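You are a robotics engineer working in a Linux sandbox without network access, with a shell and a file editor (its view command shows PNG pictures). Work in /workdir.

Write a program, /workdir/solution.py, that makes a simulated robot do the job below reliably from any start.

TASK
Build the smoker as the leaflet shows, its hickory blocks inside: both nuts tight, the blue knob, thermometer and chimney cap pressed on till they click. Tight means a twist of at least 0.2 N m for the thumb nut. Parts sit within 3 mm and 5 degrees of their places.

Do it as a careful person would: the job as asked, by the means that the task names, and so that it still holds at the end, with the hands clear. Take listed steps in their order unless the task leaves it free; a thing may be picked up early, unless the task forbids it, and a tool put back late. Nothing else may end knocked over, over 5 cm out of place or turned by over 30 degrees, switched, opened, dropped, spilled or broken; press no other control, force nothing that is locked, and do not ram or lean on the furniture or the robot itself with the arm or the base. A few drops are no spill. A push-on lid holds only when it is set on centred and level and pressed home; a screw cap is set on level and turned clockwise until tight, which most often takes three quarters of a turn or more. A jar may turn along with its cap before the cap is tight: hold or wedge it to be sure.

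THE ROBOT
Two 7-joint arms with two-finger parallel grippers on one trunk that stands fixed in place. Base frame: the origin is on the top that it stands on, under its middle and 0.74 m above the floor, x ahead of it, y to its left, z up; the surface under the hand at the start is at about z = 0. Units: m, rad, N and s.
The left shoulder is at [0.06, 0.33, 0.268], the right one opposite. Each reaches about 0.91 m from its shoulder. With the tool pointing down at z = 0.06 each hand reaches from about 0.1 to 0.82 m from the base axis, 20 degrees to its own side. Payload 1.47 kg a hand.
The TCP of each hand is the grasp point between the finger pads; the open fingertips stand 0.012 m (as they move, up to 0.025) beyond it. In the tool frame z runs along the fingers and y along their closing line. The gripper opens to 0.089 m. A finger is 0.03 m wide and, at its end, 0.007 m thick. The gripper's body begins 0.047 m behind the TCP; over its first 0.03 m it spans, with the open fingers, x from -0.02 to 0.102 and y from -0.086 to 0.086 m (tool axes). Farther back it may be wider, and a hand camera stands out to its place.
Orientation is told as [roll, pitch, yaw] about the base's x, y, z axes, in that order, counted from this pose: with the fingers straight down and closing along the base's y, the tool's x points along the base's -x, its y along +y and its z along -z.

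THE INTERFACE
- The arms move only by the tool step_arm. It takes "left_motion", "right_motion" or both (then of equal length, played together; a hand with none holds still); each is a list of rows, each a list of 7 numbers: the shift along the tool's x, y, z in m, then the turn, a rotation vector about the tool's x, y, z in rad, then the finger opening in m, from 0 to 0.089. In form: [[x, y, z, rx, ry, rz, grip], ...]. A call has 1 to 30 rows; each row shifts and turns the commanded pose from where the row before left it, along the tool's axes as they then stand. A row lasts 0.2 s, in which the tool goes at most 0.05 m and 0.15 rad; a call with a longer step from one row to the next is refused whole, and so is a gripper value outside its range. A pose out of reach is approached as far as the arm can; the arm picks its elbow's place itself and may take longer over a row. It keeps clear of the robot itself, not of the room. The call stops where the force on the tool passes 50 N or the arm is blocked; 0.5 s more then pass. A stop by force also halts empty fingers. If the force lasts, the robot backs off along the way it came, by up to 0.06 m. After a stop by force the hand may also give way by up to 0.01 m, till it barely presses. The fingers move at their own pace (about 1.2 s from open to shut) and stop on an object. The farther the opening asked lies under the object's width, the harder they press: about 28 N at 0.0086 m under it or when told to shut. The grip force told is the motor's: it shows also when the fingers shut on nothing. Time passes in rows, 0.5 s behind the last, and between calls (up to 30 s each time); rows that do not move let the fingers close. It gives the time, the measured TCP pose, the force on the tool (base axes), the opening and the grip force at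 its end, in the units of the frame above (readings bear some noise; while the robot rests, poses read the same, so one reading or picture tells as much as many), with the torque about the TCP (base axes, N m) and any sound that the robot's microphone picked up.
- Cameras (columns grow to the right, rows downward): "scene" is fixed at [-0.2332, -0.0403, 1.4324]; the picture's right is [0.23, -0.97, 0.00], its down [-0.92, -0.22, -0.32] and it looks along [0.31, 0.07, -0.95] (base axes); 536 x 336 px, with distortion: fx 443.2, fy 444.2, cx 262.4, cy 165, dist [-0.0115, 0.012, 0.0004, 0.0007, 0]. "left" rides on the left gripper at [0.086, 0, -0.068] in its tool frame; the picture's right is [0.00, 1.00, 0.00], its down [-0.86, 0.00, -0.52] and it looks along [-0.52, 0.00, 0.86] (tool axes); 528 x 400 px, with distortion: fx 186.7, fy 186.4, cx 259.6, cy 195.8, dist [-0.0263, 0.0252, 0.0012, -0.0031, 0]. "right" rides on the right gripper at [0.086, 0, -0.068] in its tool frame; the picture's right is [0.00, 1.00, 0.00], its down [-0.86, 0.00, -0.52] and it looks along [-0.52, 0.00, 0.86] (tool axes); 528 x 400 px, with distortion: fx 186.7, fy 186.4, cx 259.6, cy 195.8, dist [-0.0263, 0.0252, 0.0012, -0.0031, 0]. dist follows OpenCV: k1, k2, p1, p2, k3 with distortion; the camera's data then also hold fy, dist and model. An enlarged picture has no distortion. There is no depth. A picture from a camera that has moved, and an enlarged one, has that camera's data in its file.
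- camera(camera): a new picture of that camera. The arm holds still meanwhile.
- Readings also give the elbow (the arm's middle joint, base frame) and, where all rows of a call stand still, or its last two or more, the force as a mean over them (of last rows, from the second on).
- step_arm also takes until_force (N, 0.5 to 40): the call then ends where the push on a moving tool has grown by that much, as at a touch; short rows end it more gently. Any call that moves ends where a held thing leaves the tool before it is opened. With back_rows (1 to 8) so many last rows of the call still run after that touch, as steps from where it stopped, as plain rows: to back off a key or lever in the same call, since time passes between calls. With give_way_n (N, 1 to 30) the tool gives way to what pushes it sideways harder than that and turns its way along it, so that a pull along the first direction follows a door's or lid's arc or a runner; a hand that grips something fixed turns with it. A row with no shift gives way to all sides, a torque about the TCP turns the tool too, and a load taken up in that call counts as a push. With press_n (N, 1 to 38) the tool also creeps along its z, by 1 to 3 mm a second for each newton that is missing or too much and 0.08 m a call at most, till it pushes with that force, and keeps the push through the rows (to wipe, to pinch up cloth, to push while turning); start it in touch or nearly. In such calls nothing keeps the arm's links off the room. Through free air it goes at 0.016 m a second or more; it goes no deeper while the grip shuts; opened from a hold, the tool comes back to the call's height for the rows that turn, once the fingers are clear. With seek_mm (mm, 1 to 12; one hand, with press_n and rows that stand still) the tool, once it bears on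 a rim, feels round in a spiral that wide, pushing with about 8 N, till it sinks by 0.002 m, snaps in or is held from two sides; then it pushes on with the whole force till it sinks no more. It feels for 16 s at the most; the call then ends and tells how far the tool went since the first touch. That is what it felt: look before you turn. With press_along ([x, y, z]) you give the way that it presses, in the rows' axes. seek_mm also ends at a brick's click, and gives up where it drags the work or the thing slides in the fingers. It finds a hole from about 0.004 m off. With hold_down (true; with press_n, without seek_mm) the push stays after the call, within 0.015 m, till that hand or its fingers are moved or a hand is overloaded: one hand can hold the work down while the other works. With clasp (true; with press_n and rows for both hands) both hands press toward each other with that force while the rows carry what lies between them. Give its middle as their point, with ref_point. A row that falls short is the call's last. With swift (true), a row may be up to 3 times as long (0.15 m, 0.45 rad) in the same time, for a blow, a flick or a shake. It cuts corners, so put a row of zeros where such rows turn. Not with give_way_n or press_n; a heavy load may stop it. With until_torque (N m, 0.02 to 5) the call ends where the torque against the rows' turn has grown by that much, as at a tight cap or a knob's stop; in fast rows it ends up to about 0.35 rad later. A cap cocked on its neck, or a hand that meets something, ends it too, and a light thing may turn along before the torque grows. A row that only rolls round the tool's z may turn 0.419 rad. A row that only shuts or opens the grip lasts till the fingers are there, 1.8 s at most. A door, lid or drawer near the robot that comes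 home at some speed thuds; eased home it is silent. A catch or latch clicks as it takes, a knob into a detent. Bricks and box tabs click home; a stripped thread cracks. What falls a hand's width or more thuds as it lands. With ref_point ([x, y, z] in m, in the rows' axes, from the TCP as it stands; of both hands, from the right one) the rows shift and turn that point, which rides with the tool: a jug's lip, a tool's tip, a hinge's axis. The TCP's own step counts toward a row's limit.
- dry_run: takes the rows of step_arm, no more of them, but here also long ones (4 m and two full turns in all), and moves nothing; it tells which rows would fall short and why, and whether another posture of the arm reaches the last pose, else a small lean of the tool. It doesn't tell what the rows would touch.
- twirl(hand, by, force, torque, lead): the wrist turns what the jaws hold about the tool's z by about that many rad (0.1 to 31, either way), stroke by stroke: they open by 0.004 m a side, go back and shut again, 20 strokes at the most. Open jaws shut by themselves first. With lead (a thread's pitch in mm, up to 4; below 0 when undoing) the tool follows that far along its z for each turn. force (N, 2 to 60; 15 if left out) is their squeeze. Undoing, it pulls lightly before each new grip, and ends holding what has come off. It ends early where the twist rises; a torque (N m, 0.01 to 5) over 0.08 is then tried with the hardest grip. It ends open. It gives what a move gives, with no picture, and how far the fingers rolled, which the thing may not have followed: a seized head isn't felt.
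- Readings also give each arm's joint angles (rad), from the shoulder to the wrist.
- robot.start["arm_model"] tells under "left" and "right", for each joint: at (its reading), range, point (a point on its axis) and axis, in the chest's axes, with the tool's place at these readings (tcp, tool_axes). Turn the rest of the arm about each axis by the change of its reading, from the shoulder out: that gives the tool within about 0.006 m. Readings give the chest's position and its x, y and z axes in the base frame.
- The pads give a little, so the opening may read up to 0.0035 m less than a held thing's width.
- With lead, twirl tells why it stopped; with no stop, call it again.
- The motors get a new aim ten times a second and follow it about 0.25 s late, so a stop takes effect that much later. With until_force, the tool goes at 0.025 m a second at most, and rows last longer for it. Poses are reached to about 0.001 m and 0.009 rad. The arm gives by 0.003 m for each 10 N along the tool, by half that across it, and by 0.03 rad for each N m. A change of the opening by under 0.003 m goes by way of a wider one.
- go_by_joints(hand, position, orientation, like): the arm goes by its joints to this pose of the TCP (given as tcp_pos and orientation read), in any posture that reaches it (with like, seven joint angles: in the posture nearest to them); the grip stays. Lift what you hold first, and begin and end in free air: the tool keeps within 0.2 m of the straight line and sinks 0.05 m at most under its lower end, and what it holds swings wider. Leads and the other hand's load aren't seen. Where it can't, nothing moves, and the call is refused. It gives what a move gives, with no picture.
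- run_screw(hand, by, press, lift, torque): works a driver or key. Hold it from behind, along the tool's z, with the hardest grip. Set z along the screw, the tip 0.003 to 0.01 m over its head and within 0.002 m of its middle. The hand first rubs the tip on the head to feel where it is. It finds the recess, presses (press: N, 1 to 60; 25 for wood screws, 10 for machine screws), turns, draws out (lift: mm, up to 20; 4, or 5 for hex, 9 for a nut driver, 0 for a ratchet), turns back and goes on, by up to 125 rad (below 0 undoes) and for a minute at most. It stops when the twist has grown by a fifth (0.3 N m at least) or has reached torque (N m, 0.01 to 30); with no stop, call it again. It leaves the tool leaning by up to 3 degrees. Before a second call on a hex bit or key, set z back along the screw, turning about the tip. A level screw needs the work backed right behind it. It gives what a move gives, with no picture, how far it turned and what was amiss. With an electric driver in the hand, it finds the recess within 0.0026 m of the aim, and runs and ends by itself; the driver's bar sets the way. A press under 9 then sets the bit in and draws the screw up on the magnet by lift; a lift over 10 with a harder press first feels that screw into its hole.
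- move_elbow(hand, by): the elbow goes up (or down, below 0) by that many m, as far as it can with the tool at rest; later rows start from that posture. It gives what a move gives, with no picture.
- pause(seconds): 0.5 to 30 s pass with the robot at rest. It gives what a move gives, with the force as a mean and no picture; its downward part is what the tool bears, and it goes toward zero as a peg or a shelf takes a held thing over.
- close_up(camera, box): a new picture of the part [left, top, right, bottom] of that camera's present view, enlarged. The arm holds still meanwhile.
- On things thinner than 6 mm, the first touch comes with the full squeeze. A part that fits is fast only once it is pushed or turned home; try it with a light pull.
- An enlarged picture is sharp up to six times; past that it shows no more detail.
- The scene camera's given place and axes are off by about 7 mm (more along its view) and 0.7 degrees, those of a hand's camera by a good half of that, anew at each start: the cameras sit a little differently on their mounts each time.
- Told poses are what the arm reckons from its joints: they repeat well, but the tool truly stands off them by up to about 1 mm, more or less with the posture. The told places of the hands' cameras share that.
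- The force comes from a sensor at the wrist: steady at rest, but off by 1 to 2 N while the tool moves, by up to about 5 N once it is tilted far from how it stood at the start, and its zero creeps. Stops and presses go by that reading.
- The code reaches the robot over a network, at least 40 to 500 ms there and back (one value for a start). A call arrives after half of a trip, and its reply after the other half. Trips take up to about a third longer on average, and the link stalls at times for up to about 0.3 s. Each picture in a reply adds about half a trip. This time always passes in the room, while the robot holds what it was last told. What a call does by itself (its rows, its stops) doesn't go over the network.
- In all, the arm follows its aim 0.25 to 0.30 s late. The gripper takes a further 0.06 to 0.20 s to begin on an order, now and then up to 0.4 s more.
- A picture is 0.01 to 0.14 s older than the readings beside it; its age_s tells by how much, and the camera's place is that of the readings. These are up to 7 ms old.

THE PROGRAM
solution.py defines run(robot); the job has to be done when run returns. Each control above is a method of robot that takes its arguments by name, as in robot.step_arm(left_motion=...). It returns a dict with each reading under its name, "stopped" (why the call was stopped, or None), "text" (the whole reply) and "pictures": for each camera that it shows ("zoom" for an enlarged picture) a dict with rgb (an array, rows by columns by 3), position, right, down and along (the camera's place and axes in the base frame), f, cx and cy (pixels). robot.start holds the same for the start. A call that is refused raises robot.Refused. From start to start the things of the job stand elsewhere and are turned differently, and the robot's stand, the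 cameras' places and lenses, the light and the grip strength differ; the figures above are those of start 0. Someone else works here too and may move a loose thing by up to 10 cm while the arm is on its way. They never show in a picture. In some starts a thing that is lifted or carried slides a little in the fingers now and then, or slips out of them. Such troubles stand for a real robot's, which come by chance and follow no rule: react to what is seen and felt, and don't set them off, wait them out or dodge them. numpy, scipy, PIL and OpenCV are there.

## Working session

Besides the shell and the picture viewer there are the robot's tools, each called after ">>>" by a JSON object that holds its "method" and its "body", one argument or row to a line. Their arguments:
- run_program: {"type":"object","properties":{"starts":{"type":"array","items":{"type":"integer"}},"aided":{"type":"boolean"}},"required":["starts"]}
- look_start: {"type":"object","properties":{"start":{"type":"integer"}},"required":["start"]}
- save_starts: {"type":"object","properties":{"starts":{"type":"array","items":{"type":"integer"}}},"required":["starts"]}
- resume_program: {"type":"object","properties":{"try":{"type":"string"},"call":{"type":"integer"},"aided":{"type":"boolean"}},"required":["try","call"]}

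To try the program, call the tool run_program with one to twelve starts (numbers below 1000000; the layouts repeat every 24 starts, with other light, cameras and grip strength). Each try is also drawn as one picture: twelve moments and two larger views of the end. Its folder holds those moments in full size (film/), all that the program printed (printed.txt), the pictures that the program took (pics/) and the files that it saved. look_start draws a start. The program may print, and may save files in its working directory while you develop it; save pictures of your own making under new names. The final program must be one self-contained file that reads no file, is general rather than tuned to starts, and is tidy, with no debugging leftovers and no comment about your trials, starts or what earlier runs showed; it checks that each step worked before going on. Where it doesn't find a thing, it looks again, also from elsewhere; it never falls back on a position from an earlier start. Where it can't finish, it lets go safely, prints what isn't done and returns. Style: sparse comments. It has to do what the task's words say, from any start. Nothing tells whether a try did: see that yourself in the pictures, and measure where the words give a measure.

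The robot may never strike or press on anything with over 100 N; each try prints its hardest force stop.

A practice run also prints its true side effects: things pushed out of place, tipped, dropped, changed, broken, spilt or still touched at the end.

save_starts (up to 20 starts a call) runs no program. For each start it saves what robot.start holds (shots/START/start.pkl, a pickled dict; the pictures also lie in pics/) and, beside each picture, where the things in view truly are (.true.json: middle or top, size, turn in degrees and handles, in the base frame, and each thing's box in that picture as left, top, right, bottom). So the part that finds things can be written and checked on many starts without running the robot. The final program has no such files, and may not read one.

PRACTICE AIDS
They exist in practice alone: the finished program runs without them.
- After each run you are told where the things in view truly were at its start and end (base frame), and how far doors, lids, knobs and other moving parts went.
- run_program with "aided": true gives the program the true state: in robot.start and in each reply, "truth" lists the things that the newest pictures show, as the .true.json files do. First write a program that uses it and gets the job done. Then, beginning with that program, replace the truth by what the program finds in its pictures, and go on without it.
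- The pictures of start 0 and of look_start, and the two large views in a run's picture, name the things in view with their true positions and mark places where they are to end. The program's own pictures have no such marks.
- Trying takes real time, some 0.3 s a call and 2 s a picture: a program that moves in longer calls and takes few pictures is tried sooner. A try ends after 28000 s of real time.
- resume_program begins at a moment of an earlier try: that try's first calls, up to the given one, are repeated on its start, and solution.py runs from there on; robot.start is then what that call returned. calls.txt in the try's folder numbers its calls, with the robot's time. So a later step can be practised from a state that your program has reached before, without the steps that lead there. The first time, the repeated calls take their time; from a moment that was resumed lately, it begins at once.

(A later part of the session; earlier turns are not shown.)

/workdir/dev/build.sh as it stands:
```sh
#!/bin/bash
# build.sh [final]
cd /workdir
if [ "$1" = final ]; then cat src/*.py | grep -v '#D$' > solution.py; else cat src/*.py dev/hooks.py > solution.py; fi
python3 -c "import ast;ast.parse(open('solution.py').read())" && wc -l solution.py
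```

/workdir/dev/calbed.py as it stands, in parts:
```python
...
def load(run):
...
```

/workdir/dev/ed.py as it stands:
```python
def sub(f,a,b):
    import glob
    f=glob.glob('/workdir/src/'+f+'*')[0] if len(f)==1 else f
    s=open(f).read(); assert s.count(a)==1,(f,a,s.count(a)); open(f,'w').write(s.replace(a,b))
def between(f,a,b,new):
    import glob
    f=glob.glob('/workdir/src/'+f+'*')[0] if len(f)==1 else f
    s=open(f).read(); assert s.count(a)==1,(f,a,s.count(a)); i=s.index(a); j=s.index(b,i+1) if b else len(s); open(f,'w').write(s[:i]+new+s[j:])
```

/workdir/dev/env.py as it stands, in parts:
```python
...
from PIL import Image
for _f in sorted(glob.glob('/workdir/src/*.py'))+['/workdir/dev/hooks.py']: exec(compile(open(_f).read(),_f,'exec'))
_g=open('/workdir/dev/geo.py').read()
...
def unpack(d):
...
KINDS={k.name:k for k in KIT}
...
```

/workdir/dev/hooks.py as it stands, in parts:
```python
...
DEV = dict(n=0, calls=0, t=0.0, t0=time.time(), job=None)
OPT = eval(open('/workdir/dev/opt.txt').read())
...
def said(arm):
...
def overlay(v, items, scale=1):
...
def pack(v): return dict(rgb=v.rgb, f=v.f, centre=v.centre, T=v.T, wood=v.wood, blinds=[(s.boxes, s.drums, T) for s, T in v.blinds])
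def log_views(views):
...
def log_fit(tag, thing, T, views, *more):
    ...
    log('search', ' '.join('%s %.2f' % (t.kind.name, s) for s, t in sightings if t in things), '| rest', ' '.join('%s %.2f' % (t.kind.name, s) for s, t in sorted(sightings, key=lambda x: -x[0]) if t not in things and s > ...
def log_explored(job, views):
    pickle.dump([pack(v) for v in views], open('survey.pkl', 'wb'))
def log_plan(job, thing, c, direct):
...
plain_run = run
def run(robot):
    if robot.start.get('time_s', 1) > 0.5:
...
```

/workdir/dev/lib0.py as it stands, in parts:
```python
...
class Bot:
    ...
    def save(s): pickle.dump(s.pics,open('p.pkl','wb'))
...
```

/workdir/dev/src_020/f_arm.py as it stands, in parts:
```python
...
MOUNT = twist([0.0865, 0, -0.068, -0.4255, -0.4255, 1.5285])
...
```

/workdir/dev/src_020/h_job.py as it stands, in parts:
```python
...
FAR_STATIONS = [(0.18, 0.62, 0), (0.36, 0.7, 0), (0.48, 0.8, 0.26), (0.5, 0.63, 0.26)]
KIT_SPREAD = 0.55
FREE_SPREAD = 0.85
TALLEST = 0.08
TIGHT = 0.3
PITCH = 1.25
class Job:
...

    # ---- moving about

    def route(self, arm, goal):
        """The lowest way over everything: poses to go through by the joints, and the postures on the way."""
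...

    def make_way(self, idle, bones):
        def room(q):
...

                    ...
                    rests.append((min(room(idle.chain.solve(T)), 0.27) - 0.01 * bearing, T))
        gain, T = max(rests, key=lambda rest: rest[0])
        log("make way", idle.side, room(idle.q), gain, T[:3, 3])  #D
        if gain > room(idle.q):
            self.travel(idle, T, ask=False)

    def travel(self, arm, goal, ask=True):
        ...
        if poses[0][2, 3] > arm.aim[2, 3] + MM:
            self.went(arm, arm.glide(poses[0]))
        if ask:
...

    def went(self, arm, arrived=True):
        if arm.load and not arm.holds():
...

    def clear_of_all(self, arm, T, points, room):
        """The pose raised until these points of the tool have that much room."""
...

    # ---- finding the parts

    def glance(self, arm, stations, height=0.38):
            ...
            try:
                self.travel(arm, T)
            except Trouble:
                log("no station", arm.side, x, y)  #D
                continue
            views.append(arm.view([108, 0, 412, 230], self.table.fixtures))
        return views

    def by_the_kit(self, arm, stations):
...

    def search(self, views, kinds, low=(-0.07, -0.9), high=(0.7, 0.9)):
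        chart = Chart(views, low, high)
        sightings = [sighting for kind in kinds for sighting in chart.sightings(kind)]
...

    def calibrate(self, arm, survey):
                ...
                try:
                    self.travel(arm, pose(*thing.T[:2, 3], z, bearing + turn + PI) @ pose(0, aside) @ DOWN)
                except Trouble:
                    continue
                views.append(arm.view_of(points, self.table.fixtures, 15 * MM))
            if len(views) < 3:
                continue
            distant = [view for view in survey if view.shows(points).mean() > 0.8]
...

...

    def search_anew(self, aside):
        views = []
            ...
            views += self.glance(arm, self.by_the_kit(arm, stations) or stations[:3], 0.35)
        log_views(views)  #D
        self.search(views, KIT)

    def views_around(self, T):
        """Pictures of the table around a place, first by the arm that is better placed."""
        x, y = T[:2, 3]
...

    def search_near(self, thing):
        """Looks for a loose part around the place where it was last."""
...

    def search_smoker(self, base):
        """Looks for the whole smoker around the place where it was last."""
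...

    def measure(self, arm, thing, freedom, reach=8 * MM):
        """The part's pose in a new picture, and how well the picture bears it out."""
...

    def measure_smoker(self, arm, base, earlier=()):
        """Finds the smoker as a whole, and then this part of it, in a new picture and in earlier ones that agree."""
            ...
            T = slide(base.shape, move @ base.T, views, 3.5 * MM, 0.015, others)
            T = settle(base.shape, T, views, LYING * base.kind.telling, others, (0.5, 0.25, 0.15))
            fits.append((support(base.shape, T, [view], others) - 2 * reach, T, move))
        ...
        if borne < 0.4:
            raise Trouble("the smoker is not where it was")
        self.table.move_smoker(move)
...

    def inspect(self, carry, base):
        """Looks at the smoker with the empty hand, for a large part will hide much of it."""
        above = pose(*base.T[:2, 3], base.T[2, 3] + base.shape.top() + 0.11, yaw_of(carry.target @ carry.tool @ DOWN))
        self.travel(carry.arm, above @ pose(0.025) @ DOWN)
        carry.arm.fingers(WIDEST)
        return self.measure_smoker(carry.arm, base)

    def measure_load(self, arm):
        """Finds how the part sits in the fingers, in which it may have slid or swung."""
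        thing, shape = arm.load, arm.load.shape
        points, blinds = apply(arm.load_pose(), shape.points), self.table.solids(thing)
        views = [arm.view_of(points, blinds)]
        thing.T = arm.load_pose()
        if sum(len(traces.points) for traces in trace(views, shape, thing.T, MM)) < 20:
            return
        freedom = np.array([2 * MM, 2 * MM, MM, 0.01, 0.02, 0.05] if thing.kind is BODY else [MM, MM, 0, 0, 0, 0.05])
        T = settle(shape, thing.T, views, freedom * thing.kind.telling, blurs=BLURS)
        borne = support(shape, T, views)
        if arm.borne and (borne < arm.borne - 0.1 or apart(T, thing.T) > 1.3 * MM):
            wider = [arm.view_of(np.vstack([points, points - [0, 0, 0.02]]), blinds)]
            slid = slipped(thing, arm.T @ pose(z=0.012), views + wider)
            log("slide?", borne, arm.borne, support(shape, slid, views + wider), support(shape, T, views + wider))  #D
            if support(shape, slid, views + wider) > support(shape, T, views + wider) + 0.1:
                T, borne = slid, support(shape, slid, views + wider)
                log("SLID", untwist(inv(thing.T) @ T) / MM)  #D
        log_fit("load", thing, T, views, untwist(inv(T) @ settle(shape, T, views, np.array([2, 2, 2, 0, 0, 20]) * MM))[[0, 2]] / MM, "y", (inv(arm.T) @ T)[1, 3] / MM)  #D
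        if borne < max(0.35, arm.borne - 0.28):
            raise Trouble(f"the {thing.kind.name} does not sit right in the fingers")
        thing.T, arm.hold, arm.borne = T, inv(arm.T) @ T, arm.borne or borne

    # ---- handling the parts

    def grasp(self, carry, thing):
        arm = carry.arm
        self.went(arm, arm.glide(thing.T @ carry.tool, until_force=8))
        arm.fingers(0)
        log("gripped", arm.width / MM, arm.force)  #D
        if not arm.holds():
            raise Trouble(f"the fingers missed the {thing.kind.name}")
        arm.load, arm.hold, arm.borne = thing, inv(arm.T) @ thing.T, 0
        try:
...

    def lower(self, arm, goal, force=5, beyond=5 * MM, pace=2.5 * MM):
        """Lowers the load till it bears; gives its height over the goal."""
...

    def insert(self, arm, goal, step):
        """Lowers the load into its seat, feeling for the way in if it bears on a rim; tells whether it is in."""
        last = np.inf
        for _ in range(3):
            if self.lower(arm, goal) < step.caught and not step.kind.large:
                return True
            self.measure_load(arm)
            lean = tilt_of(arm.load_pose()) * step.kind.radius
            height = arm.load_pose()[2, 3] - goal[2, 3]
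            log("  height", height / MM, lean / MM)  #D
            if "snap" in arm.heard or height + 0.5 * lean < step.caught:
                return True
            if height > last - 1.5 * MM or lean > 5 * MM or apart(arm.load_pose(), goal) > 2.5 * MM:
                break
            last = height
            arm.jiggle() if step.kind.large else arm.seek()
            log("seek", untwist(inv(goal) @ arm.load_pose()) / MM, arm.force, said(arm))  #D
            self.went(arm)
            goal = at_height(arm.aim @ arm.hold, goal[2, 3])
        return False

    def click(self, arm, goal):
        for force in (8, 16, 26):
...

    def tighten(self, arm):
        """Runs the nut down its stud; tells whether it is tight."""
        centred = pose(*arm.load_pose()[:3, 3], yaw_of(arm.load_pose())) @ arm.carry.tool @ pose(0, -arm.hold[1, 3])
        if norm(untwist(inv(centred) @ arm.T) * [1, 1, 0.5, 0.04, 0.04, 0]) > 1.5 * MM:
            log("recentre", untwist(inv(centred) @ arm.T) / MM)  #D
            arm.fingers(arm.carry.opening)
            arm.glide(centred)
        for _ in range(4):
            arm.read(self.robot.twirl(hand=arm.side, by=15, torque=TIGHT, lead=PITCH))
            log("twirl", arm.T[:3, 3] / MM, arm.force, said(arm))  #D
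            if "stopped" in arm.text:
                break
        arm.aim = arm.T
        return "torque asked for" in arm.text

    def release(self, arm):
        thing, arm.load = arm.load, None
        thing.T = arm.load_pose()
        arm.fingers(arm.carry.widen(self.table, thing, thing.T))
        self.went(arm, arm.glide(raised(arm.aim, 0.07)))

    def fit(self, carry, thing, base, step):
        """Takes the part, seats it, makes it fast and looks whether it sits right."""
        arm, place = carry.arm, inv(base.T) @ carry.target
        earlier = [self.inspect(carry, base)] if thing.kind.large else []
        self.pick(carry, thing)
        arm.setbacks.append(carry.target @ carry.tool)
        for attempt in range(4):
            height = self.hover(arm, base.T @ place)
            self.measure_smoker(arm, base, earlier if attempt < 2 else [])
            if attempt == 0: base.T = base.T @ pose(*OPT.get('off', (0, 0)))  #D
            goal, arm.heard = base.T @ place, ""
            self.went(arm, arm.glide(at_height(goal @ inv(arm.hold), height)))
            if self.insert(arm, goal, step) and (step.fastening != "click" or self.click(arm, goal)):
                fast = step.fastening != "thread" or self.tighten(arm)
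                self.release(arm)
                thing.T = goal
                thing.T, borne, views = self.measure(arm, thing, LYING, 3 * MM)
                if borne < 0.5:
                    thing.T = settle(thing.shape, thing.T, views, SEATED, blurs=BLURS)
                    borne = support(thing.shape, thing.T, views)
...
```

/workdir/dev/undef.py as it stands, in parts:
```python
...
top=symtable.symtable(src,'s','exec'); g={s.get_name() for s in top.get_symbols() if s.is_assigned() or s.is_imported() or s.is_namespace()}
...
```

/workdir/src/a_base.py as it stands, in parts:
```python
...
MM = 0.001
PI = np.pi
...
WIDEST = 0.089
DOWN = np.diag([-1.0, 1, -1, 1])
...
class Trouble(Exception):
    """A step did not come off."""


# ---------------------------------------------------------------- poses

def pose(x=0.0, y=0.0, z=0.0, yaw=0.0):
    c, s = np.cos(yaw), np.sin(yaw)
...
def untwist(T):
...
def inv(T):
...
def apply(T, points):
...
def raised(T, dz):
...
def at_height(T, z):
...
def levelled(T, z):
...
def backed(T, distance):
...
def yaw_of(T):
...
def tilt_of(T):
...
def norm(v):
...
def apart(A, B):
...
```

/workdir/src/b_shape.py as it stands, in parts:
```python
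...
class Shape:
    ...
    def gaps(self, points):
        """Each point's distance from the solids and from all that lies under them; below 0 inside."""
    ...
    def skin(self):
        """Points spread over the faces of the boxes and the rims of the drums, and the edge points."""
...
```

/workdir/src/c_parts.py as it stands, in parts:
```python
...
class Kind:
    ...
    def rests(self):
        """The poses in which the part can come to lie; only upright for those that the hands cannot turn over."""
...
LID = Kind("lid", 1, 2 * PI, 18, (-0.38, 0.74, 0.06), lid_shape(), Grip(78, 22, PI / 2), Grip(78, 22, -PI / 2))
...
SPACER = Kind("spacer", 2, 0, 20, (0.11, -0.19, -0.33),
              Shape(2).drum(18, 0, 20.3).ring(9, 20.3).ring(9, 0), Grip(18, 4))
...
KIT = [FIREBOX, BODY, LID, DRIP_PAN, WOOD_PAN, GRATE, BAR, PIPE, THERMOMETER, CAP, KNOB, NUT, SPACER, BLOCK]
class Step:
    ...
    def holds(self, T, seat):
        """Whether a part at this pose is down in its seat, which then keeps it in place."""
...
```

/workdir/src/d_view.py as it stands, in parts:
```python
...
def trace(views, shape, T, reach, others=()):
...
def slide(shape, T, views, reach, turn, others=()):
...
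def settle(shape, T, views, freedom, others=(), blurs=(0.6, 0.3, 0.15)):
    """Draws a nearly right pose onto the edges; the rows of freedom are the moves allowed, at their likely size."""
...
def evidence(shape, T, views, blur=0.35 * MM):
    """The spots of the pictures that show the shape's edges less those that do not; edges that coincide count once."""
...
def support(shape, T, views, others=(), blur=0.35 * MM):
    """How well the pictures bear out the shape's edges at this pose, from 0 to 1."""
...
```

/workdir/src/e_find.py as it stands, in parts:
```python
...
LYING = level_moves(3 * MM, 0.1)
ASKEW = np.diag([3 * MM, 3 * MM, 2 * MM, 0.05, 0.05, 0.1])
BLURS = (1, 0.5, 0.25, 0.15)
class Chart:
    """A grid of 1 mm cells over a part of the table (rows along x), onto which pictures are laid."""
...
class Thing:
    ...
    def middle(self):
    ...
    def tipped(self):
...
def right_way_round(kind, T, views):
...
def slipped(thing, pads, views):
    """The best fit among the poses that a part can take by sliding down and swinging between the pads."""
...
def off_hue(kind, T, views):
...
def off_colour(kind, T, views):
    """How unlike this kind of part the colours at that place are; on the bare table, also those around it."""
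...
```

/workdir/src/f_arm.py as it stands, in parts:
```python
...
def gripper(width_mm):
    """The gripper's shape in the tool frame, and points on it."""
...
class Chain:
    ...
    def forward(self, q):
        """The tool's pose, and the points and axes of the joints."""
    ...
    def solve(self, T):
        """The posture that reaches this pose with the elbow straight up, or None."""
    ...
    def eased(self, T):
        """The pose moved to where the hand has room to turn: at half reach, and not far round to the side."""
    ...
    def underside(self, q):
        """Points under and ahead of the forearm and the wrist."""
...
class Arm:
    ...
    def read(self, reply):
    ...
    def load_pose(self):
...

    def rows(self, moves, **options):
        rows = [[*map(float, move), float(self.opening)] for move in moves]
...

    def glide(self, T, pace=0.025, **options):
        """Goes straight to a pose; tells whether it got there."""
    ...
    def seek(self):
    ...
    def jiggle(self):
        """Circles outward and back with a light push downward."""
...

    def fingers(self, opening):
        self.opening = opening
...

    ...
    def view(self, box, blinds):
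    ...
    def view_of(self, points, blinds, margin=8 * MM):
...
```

```bash
cd /workdir; cat > /tmp/e.py <<'E'
exec(open('dev/ed.py').read())
between('h','    def route(self','    def make_way','''    def way_up(self, arm, T, level, points):
        """The pose at this level that the tool reaches from T: straight up, or backward if that has more room."""
        def hindrance(top):
            swept = np.vstack([apply(T + (top - T) * share, points) for share in np.linspace(0.2, 1, 5)])
            return (arm.chain.solve(top) is None) - self.table.gaps(swept, arm.load, 0.03).min()

        rise = max(level - T[2, 3], 0)
        return min([raised(T, rise), backed(T, rise / max(-T[2, 2], 0.4))], key=hindrance)

    def route(self, arm, goal):
        """The lowest way over everything: poses to go through by the joints, and the postures on the way."""
        chain, points = arm.chain, arm.bulk()[::3]
        best, lowest = (np.inf, None, None), max(min(arm.aim[2, 3], goal[2, 3]), TALLEST + points[:, 2].max())
        for level in np.arange(min(lowest, 0.38), 0.39, 0.025):
            a, b = (self.way_up(arm, T, level, points) for T in (arm.aim, goal))
            poses = [a, chain.eased(a), chain.eased(b), b]
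            postures = [chain.solve(T) for T in poses]
            if level <= arm.aim[2, 3] or (postures[0] is None and best[1] is None):
                postures[0] = arm.q
            for chosen in ((0, 3), (0, 1, 3), (0, 2, 3), (0, 1, 2, 3)):
                stops = [postures[k] for k in chosen]
                if any(q is None for q in stops):
                    continue
                path = np.vstack([np.linspace(p, q, 3 + int(norm(q - p) / 0.2)) for p, q in zip(stops, stops[1:])])
                swept = np.vstack([np.vstack([apply(chain.forward(q)[0], points), chain.underside(q)]) for q in path])
                room = np.minimum(self.table.gaps(swept, arm.load, 0.03), 0.03 + self.table.over_hills(swept) / 2)
                crowding = ((1 - room.reshape(len(path), -1).min(1) / 0.03) ** 3).sum()
                if crowding + level + 0.07 * len(chosen) < best[0]:
                    best = crowding + level + 0.07 * len(chosen), [poses[k] for k in chosen], path
                    worst = room.min() / 0.03, self.table.gaps(swept, arm.load, 0.03).min() / 0.03  #D
                if crowding < 0.07:
                    break
            if best[0] < level + 0.165:
                break
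        if best[1] is None:
            raise Trouble("a pose is out of reach")
        if worst[0] < 0.4: log("route room", *worst, best[0], len(best[1]))  #D
        return best[1:]

''')
sub('h','''        gain, T = max(rests, key=lambda rest: rest[0])
        log("make way", idle.side, room(idle.q), gain, T[:3, 3])  #D
        if gain > room(idle.q):
            self.travel(idle, T, ask=False)
''','''        for gain, T in sorted(rests, key=lambda rest: -rest[0])[:3]:
            log("make way", idle.side, room(idle.q), gain, T[:3, 3])  #D
            if gain <= room(idle.q) or self.reaches(idle, T, ask=False):
                return
''')
sub('h','''            self.went(arm, arm.glide(poses[0]))''','''            self.went(arm, arm.glide(poses[0]) or arm.stopped == SHORT and arm.T[2, 3] > poses[0][2, 3] - 0.02)''')
sub('h','''    def went(self''','''    def reaches(self, arm, goal, ask=True):
        try:
            self.travel(arm, goal, ask)
        except Trouble:
            log("not reached", arm.side, goal[:3, 3], arm.stopped)  #D
            return False
        return True

    def went(self''')
between('h','    def clear_of_all','    # ---- finding','''    def over(self, arm, goal):
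        """The tool's pose with the load over its goal, and both clear of everything."""
        T, points = raised(goal @ inv(arm.hold), 0.025), arm.bulk()
        for _ in range(30):
            if self.table.gaps(apply(T, points), arm.load, 0.02).min() >= 0.02:
                break
            T = raised(T, 5 * MM)
        return T

''')
sub('h','''            try:
                self.travel(arm, T)
            except Trouble:
                log("no station", arm.side, x, y)  #D
                continue
            views.append(arm.view([108, 0, 412, 230], self.table.fixtures))
''','''            if self.reaches(arm, T):
                views.append(arm.view([108, 0, 412, 230], self.table.fixtures))
''')
sub('h','''                try:
                    self.travel(arm, pose(*thing.T[:2, 3], z, bearing + turn + PI) @ pose(0, aside) @ DOWN)
                except Trouble:
                    continue
                views.append(arm.view_of(points, self.table.fixtures, 15 * MM))
''','''                if self.reaches(arm, pose(*thing.T[:2, 3], z, bearing + turn + PI) @ pose(0, aside) @ DOWN):
                    views.append(arm.view_of(points, self.table.fixtures, 15 * MM))
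''')
sub('h','def search(self, views, kinds, low=(-0.07, -0.9), high=(0.7, 0.9)):\n        chart = Chart(views, low, high)','def search(self, views, kinds, bounds=TABLE_BOUNDS):\n        chart = Chart(views, *bounds)')
sub('h','KIT_SPREAD = 0.55\n','TABLE_BOUNDS = np.array([[-0.07, -0.9], [0.7, 0.9]])\nKIT_SPREAD = 0.55\n')
sub('h','''        log_views(views)  #D
        self.search(views, KIT)
''','''        log_views(views)  #D
        self.search(views, [kind for kind in KIT if kind is not fallen])
        if fallen:
            self.search_fallen(fallen, views, TABLE_BOUNDS)
''')
sub('h','def search_anew(self, aside):','def search_anew(self, aside, fallen=None):')
between('h','    def search_near(','    def search_smoker','''    def search_near(self, thing, fell):
        """Looks for a loose part around the place where it was last."""
        kinds = {other.kind for other in [thing, *self.table.loose] if apart(other.T, thing.T) < 0.25}
        bounds = thing.T[:2, 3] + [[-0.25], [0.25]]
        for views in self.views_around(thing.T):
            self.search(views, [kind for kind in KIT if kind in kinds and not (fell and kind is thing.kind)], bounds)
            if thing.kind not in self.table.missing() or self.search_fallen(thing.kind, views, bounds):
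                return

    def search_fallen(self, kind, views, bounds):
        guesses = self.table.fallen(kind, views, *bounds)
        for _ in range(3):
            near = [guess for guess in guesses if norm(guess.middle() - guesses[0].middle()) < 0.025]
            if near and self.look_closely(near[0], [guess.T for guess in near[:8]]):
                self.table.loose.append(near[0])
                return True
            guesses = [guess for guess in guesses if guess not in near]
        return False

    def look_closely(self, thing, guesses):
        """Tries these poses of a part against pictures from three sides; tells whether one of them holds."""
        kind, shape, thing.T, views = thing.kind, thing.shape, guesses[0], []
        arm, stations = viewpoints(self.table, self.able_arms(), thing)
        points, blinds = apply(thing.T, shape.points), self.table.fixtures + self.table.solids(thing)
        for _ in range(5):
            if stations and len(views) < 3 and self.reaches(arm, stations[0]):
                views.append(arm.view_of(points, blinds, 15 * MM))
            stations = [T for T in stations if apart(T @ MOUNT, stations[0] @ MOUNT) > 0.11]
        about = pose(*thing.middle())
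        guesses = guesses + [about @ pose(yaw=PI) @ inv(about) @ T for T in guesses if abs(T[2, 2]) < 0.5]
        fits = [settle(shape, slide(shape, T, views, 7 * MM, 0.2), views, ASKEW, blurs=blurs)
                for T in guesses for blurs in (BLURS, (4, 2, *BLURS))]
        T = max(fits, key=lambda T: evidence(shape, T, views) * (1 if tilt_of(T) < 0.6 else 0.9))
        on_table = abs(T[2, 3]) + tilt_of(T) * kind.radius < 3 * MM
        log_close(thing, fits, T, views)  #D
        thing.T = levelled(T, 0) if on_table else T
        return support(shape, T, views) - 0.3 * off_hue(kind, T, views) > 0.45

''')
sub('h','def search_smoker(self, base):','def search_smoker(self):')
between('h','    def measure(self','    def measure_smoker','''    def measure(self, arm, thing, reach):
        """The part's pose in a new picture, and how well the picture bears it out."""
        shape, others = thing.shape, self.table.solids(thing)
        views = [arm.view_of(apply(thing.T, shape.points), self.table.fixtures + others, reach + 4 * MM)]
        T = settle(shape, slide(shape, thing.T, views, reach, 0.05), views, LYING, blurs=BLURS)
        log_fit("measure", thing, T, views)  #D
        return T, support(shape, T, views), views

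''')
sub('h','LYING * base.kind.telling','LYING')
sub('h','raise Trouble("the smoker is not where it was")','raise SmokerMoved("the smoker is not where it was")')
sub('a','''    """A step did not come off."""
''','''    """A step did not come off."""


class SmokerMoved(Trouble):
    pass
''')
between('h','    def inspect(self','    def lower(self','''    def inspect(self, carry, base):
        """Looks at the smoker with the empty hand, for a large part will hide much of it."""
        arm, tool = carry.arm, at_height(carry.target @ carry.tool, base.T[2, 3] + base.shape.top() + 0.11)
        centred = pose(*base.T[:2, 3], tool[2, 3], yaw_of(tool @ DOWN)) @ pose(0.025) @ DOWN
        self.travel(arm, tool if arm.chain.solve(raised(centred, 0.02)) is None else centred)
        arm.fingers(WIDEST)
        return self.measure_smoker(arm, base)

    def measure_load(self, arm):
        """Finds how the part sits in the fingers, and later whether it has slid or swung in them."""
        thing, shape, T = arm.load, arm.load.shape, arm.load_pose()
        thing.T, points = T, apply(T, shape.points)
        views = [arm.view_of(np.vstack([points, points - [0, 0, 8 * MM]]), self.table.solids(thing))]
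        if sum(len(traces.points) for traces in trace(views, shape, T, MM)) < 20:
            return
        if arm.evidence is None:
            across = np.vstack([np.c_[MM * arm.T[:3, :2].T, np.zeros((2, 3))], LYING[2] / 2])
            T = fit = settle(shape, T, views, across, blurs=BLURS)
            arm.evidence = evidence(shape, T, views)
        else:
            fit = slipped(thing, arm.T @ pose(z=0.012), views)
            slid, still = evidence(shape, fit, views), evidence(shape, T, views)
            if norm(apply(fit, shape.points) - points).max() > 2.2 * MM and slid > max(still / 0.6, 0.4 * arm.evidence):
                log("SLID", untwist(inv(T) @ fit) / MM, arm.evidence, still, slid)  #D
                T = fit
        log_fit("load", thing, fit, views, "y", (inv(arm.T) @ T)[1, 3] / MM)  #D
        if support(shape, fit, views) < (0.33 if thing.kind.large else 0.5):
            raise Trouble(f"the {thing.kind.name} does not sit right in the fingers")
        thing.T, arm.hold = T, inv(arm.T) @ T

    # ---- handling the parts

    def pick(self, carry, thing):
        arm, thing.T = carry.arm, carry.source
        self.travel(arm, backed(thing.T @ carry.tool, 0.07))
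        arm.setbacks.append(arm.aim)
        arm.fingers(carry.widen(self.table, thing, thing.T))
        T, borne, views = self.measure(arm, thing, 8 * MM)
        turned = (inv(T) @ right_way_round(thing.kind, T, views))[0, 0] < 0
        if turned or borne - 0.1 * min(off_colour(thing.kind, T, views), 3) < 0.42:
            raise Trouble(f"the {thing.kind.name} is not where it was")
        thing.T = carry.source = T
        self.went(arm, arm.glide(backed(T @ carry.tool, 0.045)))
        self.went(arm, arm.glide(T @ carry.tool, until_force=8))
        arm.fingers(0)
        log("gripped", arm.width / MM, arm.force)  #D
        if not arm.holds():
            raise Trouble(f"the fingers missed the {thing.kind.name}")
        arm.load, arm.hold, arm.evidence = thing, inv(arm.T) @ T, None
        self.measure_load(arm)
        arm.setbacks.pop()
        self.went(arm, arm.glide(raised(arm.aim, 0.03), pace=0.015))
        drop_hook(self, arm)  #D

    def hover(self, arm, goal):
        """Brings the load over its goal so that the camera sees both."""
        back = 0.04 * (arm.load.kind is LID)
        self.travel(arm, self.over(arm, goal) @ pose(-1.5 * back, 0, -back))
        self.measure_load(arm)

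''')
between('h','    def insert(self','    def click(','''    def insert(self, arm, goal, step):
        """Lowers the load into its seat, feeling for the way in if it bears on a rim; tells whether it is in."""
        seat, last = goal, np.inf
        for _ in range(3):
            if self.lower(arm, goal) > step.caught or step.kind.large:
                self.measure_load(arm)
            T = arm.load_pose()
            if "snap" in arm.heard or step.holds(T, seat):
                return True
            if T[2, 3] > last - 1.5 * MM or tilt_of(T) * step.kind.radius > 5 * MM or apart(T, goal) > 2.5 * MM:
                break
            last = T[2, 3]
            if step.kind.large:
                arm.jiggle()
            else:
                arm.seek()
            log("seek", untwist(inv(goal) @ arm.load_pose()) / MM, arm.force, said(arm))  #D
            self.went(arm)
            goal = at_height(arm.aim @ arm.hold, goal[2, 3])
        return False

''')
between('h','    def tighten(self','def run(robot)','''    def tighten(self, arm):
        """Runs the nut down its stud and tells whether it is tight; one that jams or spins is turned off again."""
        centred = levelled(arm.load_pose(), arm.load_pose()[2, 3]) @ arm.carry.tool @ pose(0, -arm.hold[1, 3])
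        if norm(untwist(inv(centred) @ arm.T) * [1, 1, 0.5, 0.04, 0.04, 0]) > 1.5 * MM:
            log("recentre", untwist(inv(centred) @ arm.T) / MM)  #D
            arm.fingers(arm.carry.opening)
            arm.glide(centred)
        for rounds in range(1, 6):
            arm.twirl(15, torque=TIGHT, lead=PITCH)
            log("twirl", arm.T[:3, 3] / MM, arm.force, said(arm))  #D
            if "torque asked for" in arm.text:
                break
        if 1 < rounds < 5:
            return True
        for _ in range(min(rounds, 3)):
            arm.twirl(-15, lead=-PITCH)
        arm.fingers(0)
        self.went(arm)
        return False

    def fasten(self, arm, goal, step):
        if step.fastening == "click":
            return self.click(arm, goal)
        return step.fastening != "thread" or self.tighten(arm)

    def release(self, arm):
        thing, arm.load = arm.load, None
        thing.T = arm.load_pose()
        arm.fingers(arm.carry.widen(self.table, thing, thing.T))
        arm.glide(raised(arm.aim, 0.07))

    def fit(self, carry, thing, base, step):
        """Takes the part, seats it, and makes it fast or looks whether it lies right."""
        arm, place = carry.arm, inv(base.T) @ carry.target
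        earlier = [self.inspect(carry, base)] if thing.kind.large else []
        self.pick(carry, thing)
        arm.setbacks.append(carry.target @ carry.tool)
        for attempt in range(3):
            self.hover(arm, base.T @ place)
            self.measure_smoker(arm, base, earlier if attempt < 2 else [])
            if attempt == 0: base.T = base.T @ pose(*OPT.get('off', (0, 0)))  #D
            goal, arm.heard = base.T @ place, ""
            above = self.over(arm, goal)
            if norm(untwist(inv(above) @ goal @ carry.tool)[3:]) > 0.35:
                break
            self.went(arm, arm.glide(above))
            drop_hook(self, arm, True)  #D
            if self.insert(arm, goal, step) and self.fasten(arm, goal, step):
                self.release(arm)
                if step.fastening:
                    return
                thing.T = levelled(thing.T, goal[2, 3])
                T, borne, _ = self.measure(arm, thing, 3 * MM)
                if borne > 0.5 and apart(T, thing.T) < 3.5 * MM:
                    return
                raise Trouble(f"the {thing.kind.name} may not lie right")
            self.went(arm, arm.glide(at_height(arm.aim, above[2, 3]), pace=0.01))
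        raise Trouble(f"the {thing.kind.name} does not go into its place")

    def relay(self, carry, thing):
        arm, goal = carry.arm, carry.target
        self.pick(carry, thing)
        self.hover(arm, goal)
        self.went(arm, arm.glide(self.over(arm, goal)))
        self.lower(arm, goal)
        self.release(arm)
        thing.T = goal

    def unload(self, arm):
        """Frees the hand; what it still holds goes back to where it was taken."""
        if arm.load and arm.holds():
            tool = arm.carry.source @ arm.carry.tool
            if apart(tool, arm.aim) > 3 * MM and not self.reaches(arm, raised(tool, 0.06)):
                tool = at_height(arm.aim, tool[2, 3])
            if arm.holds():
                arm.glide(tool, until_force=5)
        if arm.load:
            arm.load.T, arm.load = arm.load_pose(), None
        arm.fingers(max(arm.carry.opening, min(arm.width + 5 * MM, WIDEST)))
        if self.table.gaps(apply(arm.T, arm.bulk())).min() < 0.02:
            arm.glide(backed(arm.aim, 0.05))

    def recover(self, thing, seat, step, fell):
        """Finds a part again; tells whether it lies in its seat and needs no more."""
        self.table.loose.remove(thing)
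        last = thing.T
        if fell and apart(last, seat) < 0.03:
            if self.look_closely(thing, [levelled(last, seat[2, 3] + rise * MM) for rise in (0, 6, 12, 20)]):
                self.table.loose.append(thing)
                return step.holds(thing.T, seat) and not step.fastening
        self.search_near(Thing(thing.kind, last), fell)
        return False

    def next_part(self, kind, base):
        for aside in (0.03, -0.05, 0.06):
            if not any(thing.kind is kind for thing in self.table.loose):
                self.search_anew(aside, kind)
        things = [thing for thing in self.table.loose if thing.kind is kind]
        if not things:
            raise Trouble(f"no {kind.name} was found")
        return min(things, key=lambda thing: apart(thing.T, base.T) - thing.tipped())

    def attempt(self, thing, base, step):
        """Moves the part on, to its seat if that can be done; tells whether it is fitted."""
        carry, direct = plan(self.table, self.able_arms(), thing, base.T @ step.seat, step.fastening == "thread")
        log_plan(self, thing, carry, direct)  #D
        arm, fell = carry.arm, thing.tipped()
        arm.carry, arm.hold = carry, None
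        try:
            if direct:
                self.fit(carry, thing, base, step)
                return True
            self.relay(carry, thing)
            if not fell:
                return False
        except Trouble as trouble:
            print(trouble)
            log("TROUBLE", trouble, said(arm), arm.T[:3, 3] / MM)  #D
            fell = fell or arm.hold is not None or len(arm.setbacks) > 1
            self.unload(arm)
            if isinstance(trouble, SmokerMoved):
                self.search_smoker()
        return self.recover(thing, base.T @ step.seat, step, fell)

    def mount(self, step):
        base = next(thing for thing in self.table.smoker if thing.kind is step.base)
        for arm in self.arms:
            arm.setbacks.clear()
        for _ in range(12):
            thing = self.next_part(step.kind, base)
            if self.attempt(thing, base, step):
                thing.T = base.T @ step.seat
                self.table.loose.remove(thing)
                self.table.smoker.append(thing)
                return
        raise Trouble(f"the {step.kind.name} could not be fitted")

    def withdraw(self):
        for arm in self.arms:
            if arm.load:
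                self.unload(arm)
            if arm.aim[2, 3] < 0.3:
                arm.glide(at_height(arm.aim, 0.3))


''')
sub('h','''    # ---- moving about
''','''    def able_arms(self):
        return [arm for arm in self.arms if arm.calibrated] or self.arms

    # ---- moving about
''')
sub('f','''    def rows(self''','''    def bulk(self):
        """Points on the gripper and its load, in the tool frame."""
        points = gripper(round(self.width / MM))[1]
        return np.vstack([points, apply(self.hold, self.load.shape.skin())]) if self.load else points

    def rows(self''')
sub('f','''    def fingers(self''','''    def twirl(self, by, **options):
        self.read(self.robot.twirl(hand=self.side, by=by, **options))
        self.aim = self.T

    def fingers(self''')
sub('dev/hooks.py','def log_explored','''def log_fallen(found):
    log('fallen', ' | '.join('%.2f (%.0f %.0f %.0f) %.0f' % (s, *t.middle() / MM, np.degrees(tilt_of(t.T))) for s, t in sorted(found, key=lambda x: -x[0])[:6]))
def log_close(thing, fits, T, views):
    DEV['n'] += 1; name = 'close%03d_%s' % (DEV['n'], thing.kind.name.replace(' ', '_'))
    log('CLOSE', name, apply(T, thing.kind.middle) / MM, 'tilt', np.degrees(tilt_of(T)), 'sup', support(thing.shape, T, views), 'hue', off_hue(thing.kind, T, views), len(views), [(round(np.degrees(tilt_of(f))), round(evidence(thing.shape, f, views))) for f in fits])
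    if views: Image.fromarray(np.hstack([overlay(v, [(thing.shape, T)]) for v in views])).save(name + '.jpg', quality=90)
    pickle.dump(dict(views=[pack(v) for v in views], T0=thing.T, T=T, fits=fits, kind=thing.kind.name), open(name + '.pkl', 'wb'))
def drop_hook(job, arm, at_seat=False):
    n = len(job.table.smoker) - 1; d = OPT.get('drop', {}).get(n)
    if not d or (d[0] == 'seat') != at_seat: return
    del OPT['drop'][n]
    if at_seat: arm.glide(pose(*d[1:]) @ arm.aim)
    else:
        x, y, z, lean = d
        if x is None: x, y = handy_spots(job.table, arm.load, [arm])[0]
        c = Carry(arm, arm.carry.grip, lean); T = c.easiest(job.table, arm.load, pose(x, y, z), ALL_ROUND)[1]
        job.travel(arm, T @ c.tool)
    arm.fingers(arm.carry.opening); arm.fingers(0); log('EV dropped', arm.T[:3, 3] / MM); job.went(arm)
def log_explored''')
E
python3 /tmp/e.py; dev/build.sh; python3 dev/undef.py; cat > /tmp/a.py <<'E'
exec(open('/workdir/dev/env.py').read())
for k in KIT: print(k.name,[(round(np.degrees(tilt_of(T))),round(apply(T,k.middle)[2]/MM)) for T in k.rests()])
log=print
d='/workdir/runs/019_start61/'
print(sorted(glob.glob(d+'views*.pkl')))
s=pickle.load(open(sorted(glob.glob(d+'state*.pkl'))[-1],'rb'))
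t=Table([]); t.loose=[Thing(KINDS[n],T) for n,T in s['loose'] if n!='spacer']; t.smoker=[Thing(KINDS[n],T) for n,T in s['smoker']]; t.hills=s['hills']
views=[unpack(v) for v in pickle.load(open(sorted(glob.glob(d+'views*.pkl'))[-3],'rb'))]
t0=time.time(); t.fallen(SPACER,views,np.array([-.1,0]),np.array([.4,.5])); print(time.time()-t0)
E
python3 /tmp/a.py
```

```text
1801 solution.py
unused set()
attrs never read {'__getattr__'}
attrs never set {'HIGH', 'LOW', 'CELL'}
long lines []
firebox [(0, 24)]
body [(0, 35)]
lid [(0, 32)]
drip pan [(0, 14)]
wood pan [(0, 9)]
grate [(0, 12)]
bar [(0, 6)]
pipe [(0, 28), (94, 16), (180, 28)]
thermometer [(0, 10), (58, 17), (90, 19), (180, 10)]
cap [(0, 15), (42, 17), (68, 18), (154, 15), (180, 15)]
knob [(0, 10), (90, 13), (180, 10)]
nut [(0, 8), (90, 13), (180, 8)]
spacer [(0, 10), (90, 9)]
block [(0, 14), (90, 22), (90, 12)]
['/workdir/runs/019_start61/views067.pkl', '/workdir/runs/019_start61/views068.pkl', '/workdir/runs/019_start61/views069.pkl']
fallen 1.07 (89 184 9) 90 | 0.82 (220 55 109) 90 | 0.79 (222 91 109) 90 | 0.78 (224 102 131) 90 | 0.78 (224 94 131) 90 | 0.73 (219 48 110) 0
1.4632232189178467
```

```bash
cd /workdir; grep 'STEP 11' runs/021_start67/log.txt; echo "{'state':'/workdir/runs/021_start67/state11.pkl','drop':{11:(None,None,0.06,0.9),12:('seat',0,0,0),13:('seat',0.002,0.002,0),14:(None,None,0.1,1.0),15:('seat',0.03,0,0),16:(None,None,0.08,1.0),17:(None,None,0.06,0.9),18:(None,None,0.06,0.9)}}" > dev/opt.txt
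```

```text
[275 450 879] STEP 11
```

>>> {"method": "resume_program", "body": {
  "try": "021_start67",
  "call": 275
}}

```text
start 67: the program ran to its end; ended at 1491 s after 534 calls; force stops 0; side effects: none; picture: runs/022_start67/film.png
truly, at the start (base frame, m): smoker firebox middle [0.299, 0.033, 0.024], turned -89.0 degrees; wood pan middle [0.439, -0.025, 0.009], turned 92.0 degrees; hickory block middle [0.297, -0.149, 0.014], turned -44.0 degrees; hickory block middle [0.229, -0.108, 0.014], turned -67.0 degrees; hickory block middle [0.113, -0.113, 0.014], turned -80.0 degrees; hickory block middle [0.107, 0.07, 0.014], turned -173.0 degrees; smoker body middle [0.528, -0.276, 0.035], turned 147.0 degrees; drip pan middle [0.525, -0.075, 0.015], turned -89.0 degrees; half grate middle [0.46, 0.365, 0.012], turned 94.0 degrees; half grate middle [0.458, 0.204, 0.012], turned 54.0 degrees; smoker lid middle [0.268, 0.332, 0.033], turned -98.0 degrees; handle spacer middle [0.082, 0.123, 0.01], turned 157.0 degrees; handle spacer middle [0.083, 0.218, 0.01], turned -161.0 degrees; wooden handle bar middle [0.302, -0.248, 0.006], turned 9.0 degrees; chimney pipe middle [0.283, 0.164, 0.028], turned 84.0 degrees; thumb nut middle [0.145, -0.032, 0.008], turned 27.0 degrees
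truly, at the end (base frame, m): smoker firebox middle [0.299, 0.033, 0.024], turned -89.0 degrees; wood pan middle [0.321, 0.032, 0.023], turned 91.0 degrees; smoker body middle [0.32, 0.032, 0.075], turned 91.0 degrees; drip pan middle [0.319, 0.031, 0.073], turned -89.0 degrees; half grate middle [0.32, -0.01, 0.102], turned 91.0 degrees; half grate middle [0.319, 0.074, 0.102], turned 90.0 degrees; smoker lid middle [0.319, 0.032, 0.136], turned -89.0 degrees; handle spacer middle [0.319, 0.067, 0.132], turned 128.0 degrees; handle spacer middle [0.32, -0.003, 0.132], turned 138.0 degrees; wooden handle bar middle [0.319, 0.032, 0.148], turned -89.0 degrees; chimney pipe middle [0.283, 0.164, 0.028], turned 84.0 degrees; thumb nut middle [0.319, 0.067, 0.161], turned 18.0 degrees; thumb nut middle [0.151, -0.059, 0.013], turned -60.0 degrees; chimney cap middle [0.514, 0.08, 0.015], turned -110.0 degrees; air knob middle [0.233, 0.033, 0.03], turned 131.0 degrees; white twine spool middle [0.38, 0.522, 0.02], turned -90.0 degrees
the spacer slipped out of the fingers
the spacer slipped out of the fingers
the bar slipped out of the fingers
the nut slipped out of the fingers
the fingers missed the nut
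the fingers missed the nut
the fingers missed the nut
the right arm found no way
the right arm found no way
the fingers missed the nut
the fingers missed the nut
the fingers missed the nut
Stopped: no hand can set the nut upright. Not fitted: nut, thermometer, pipe, cap.
```

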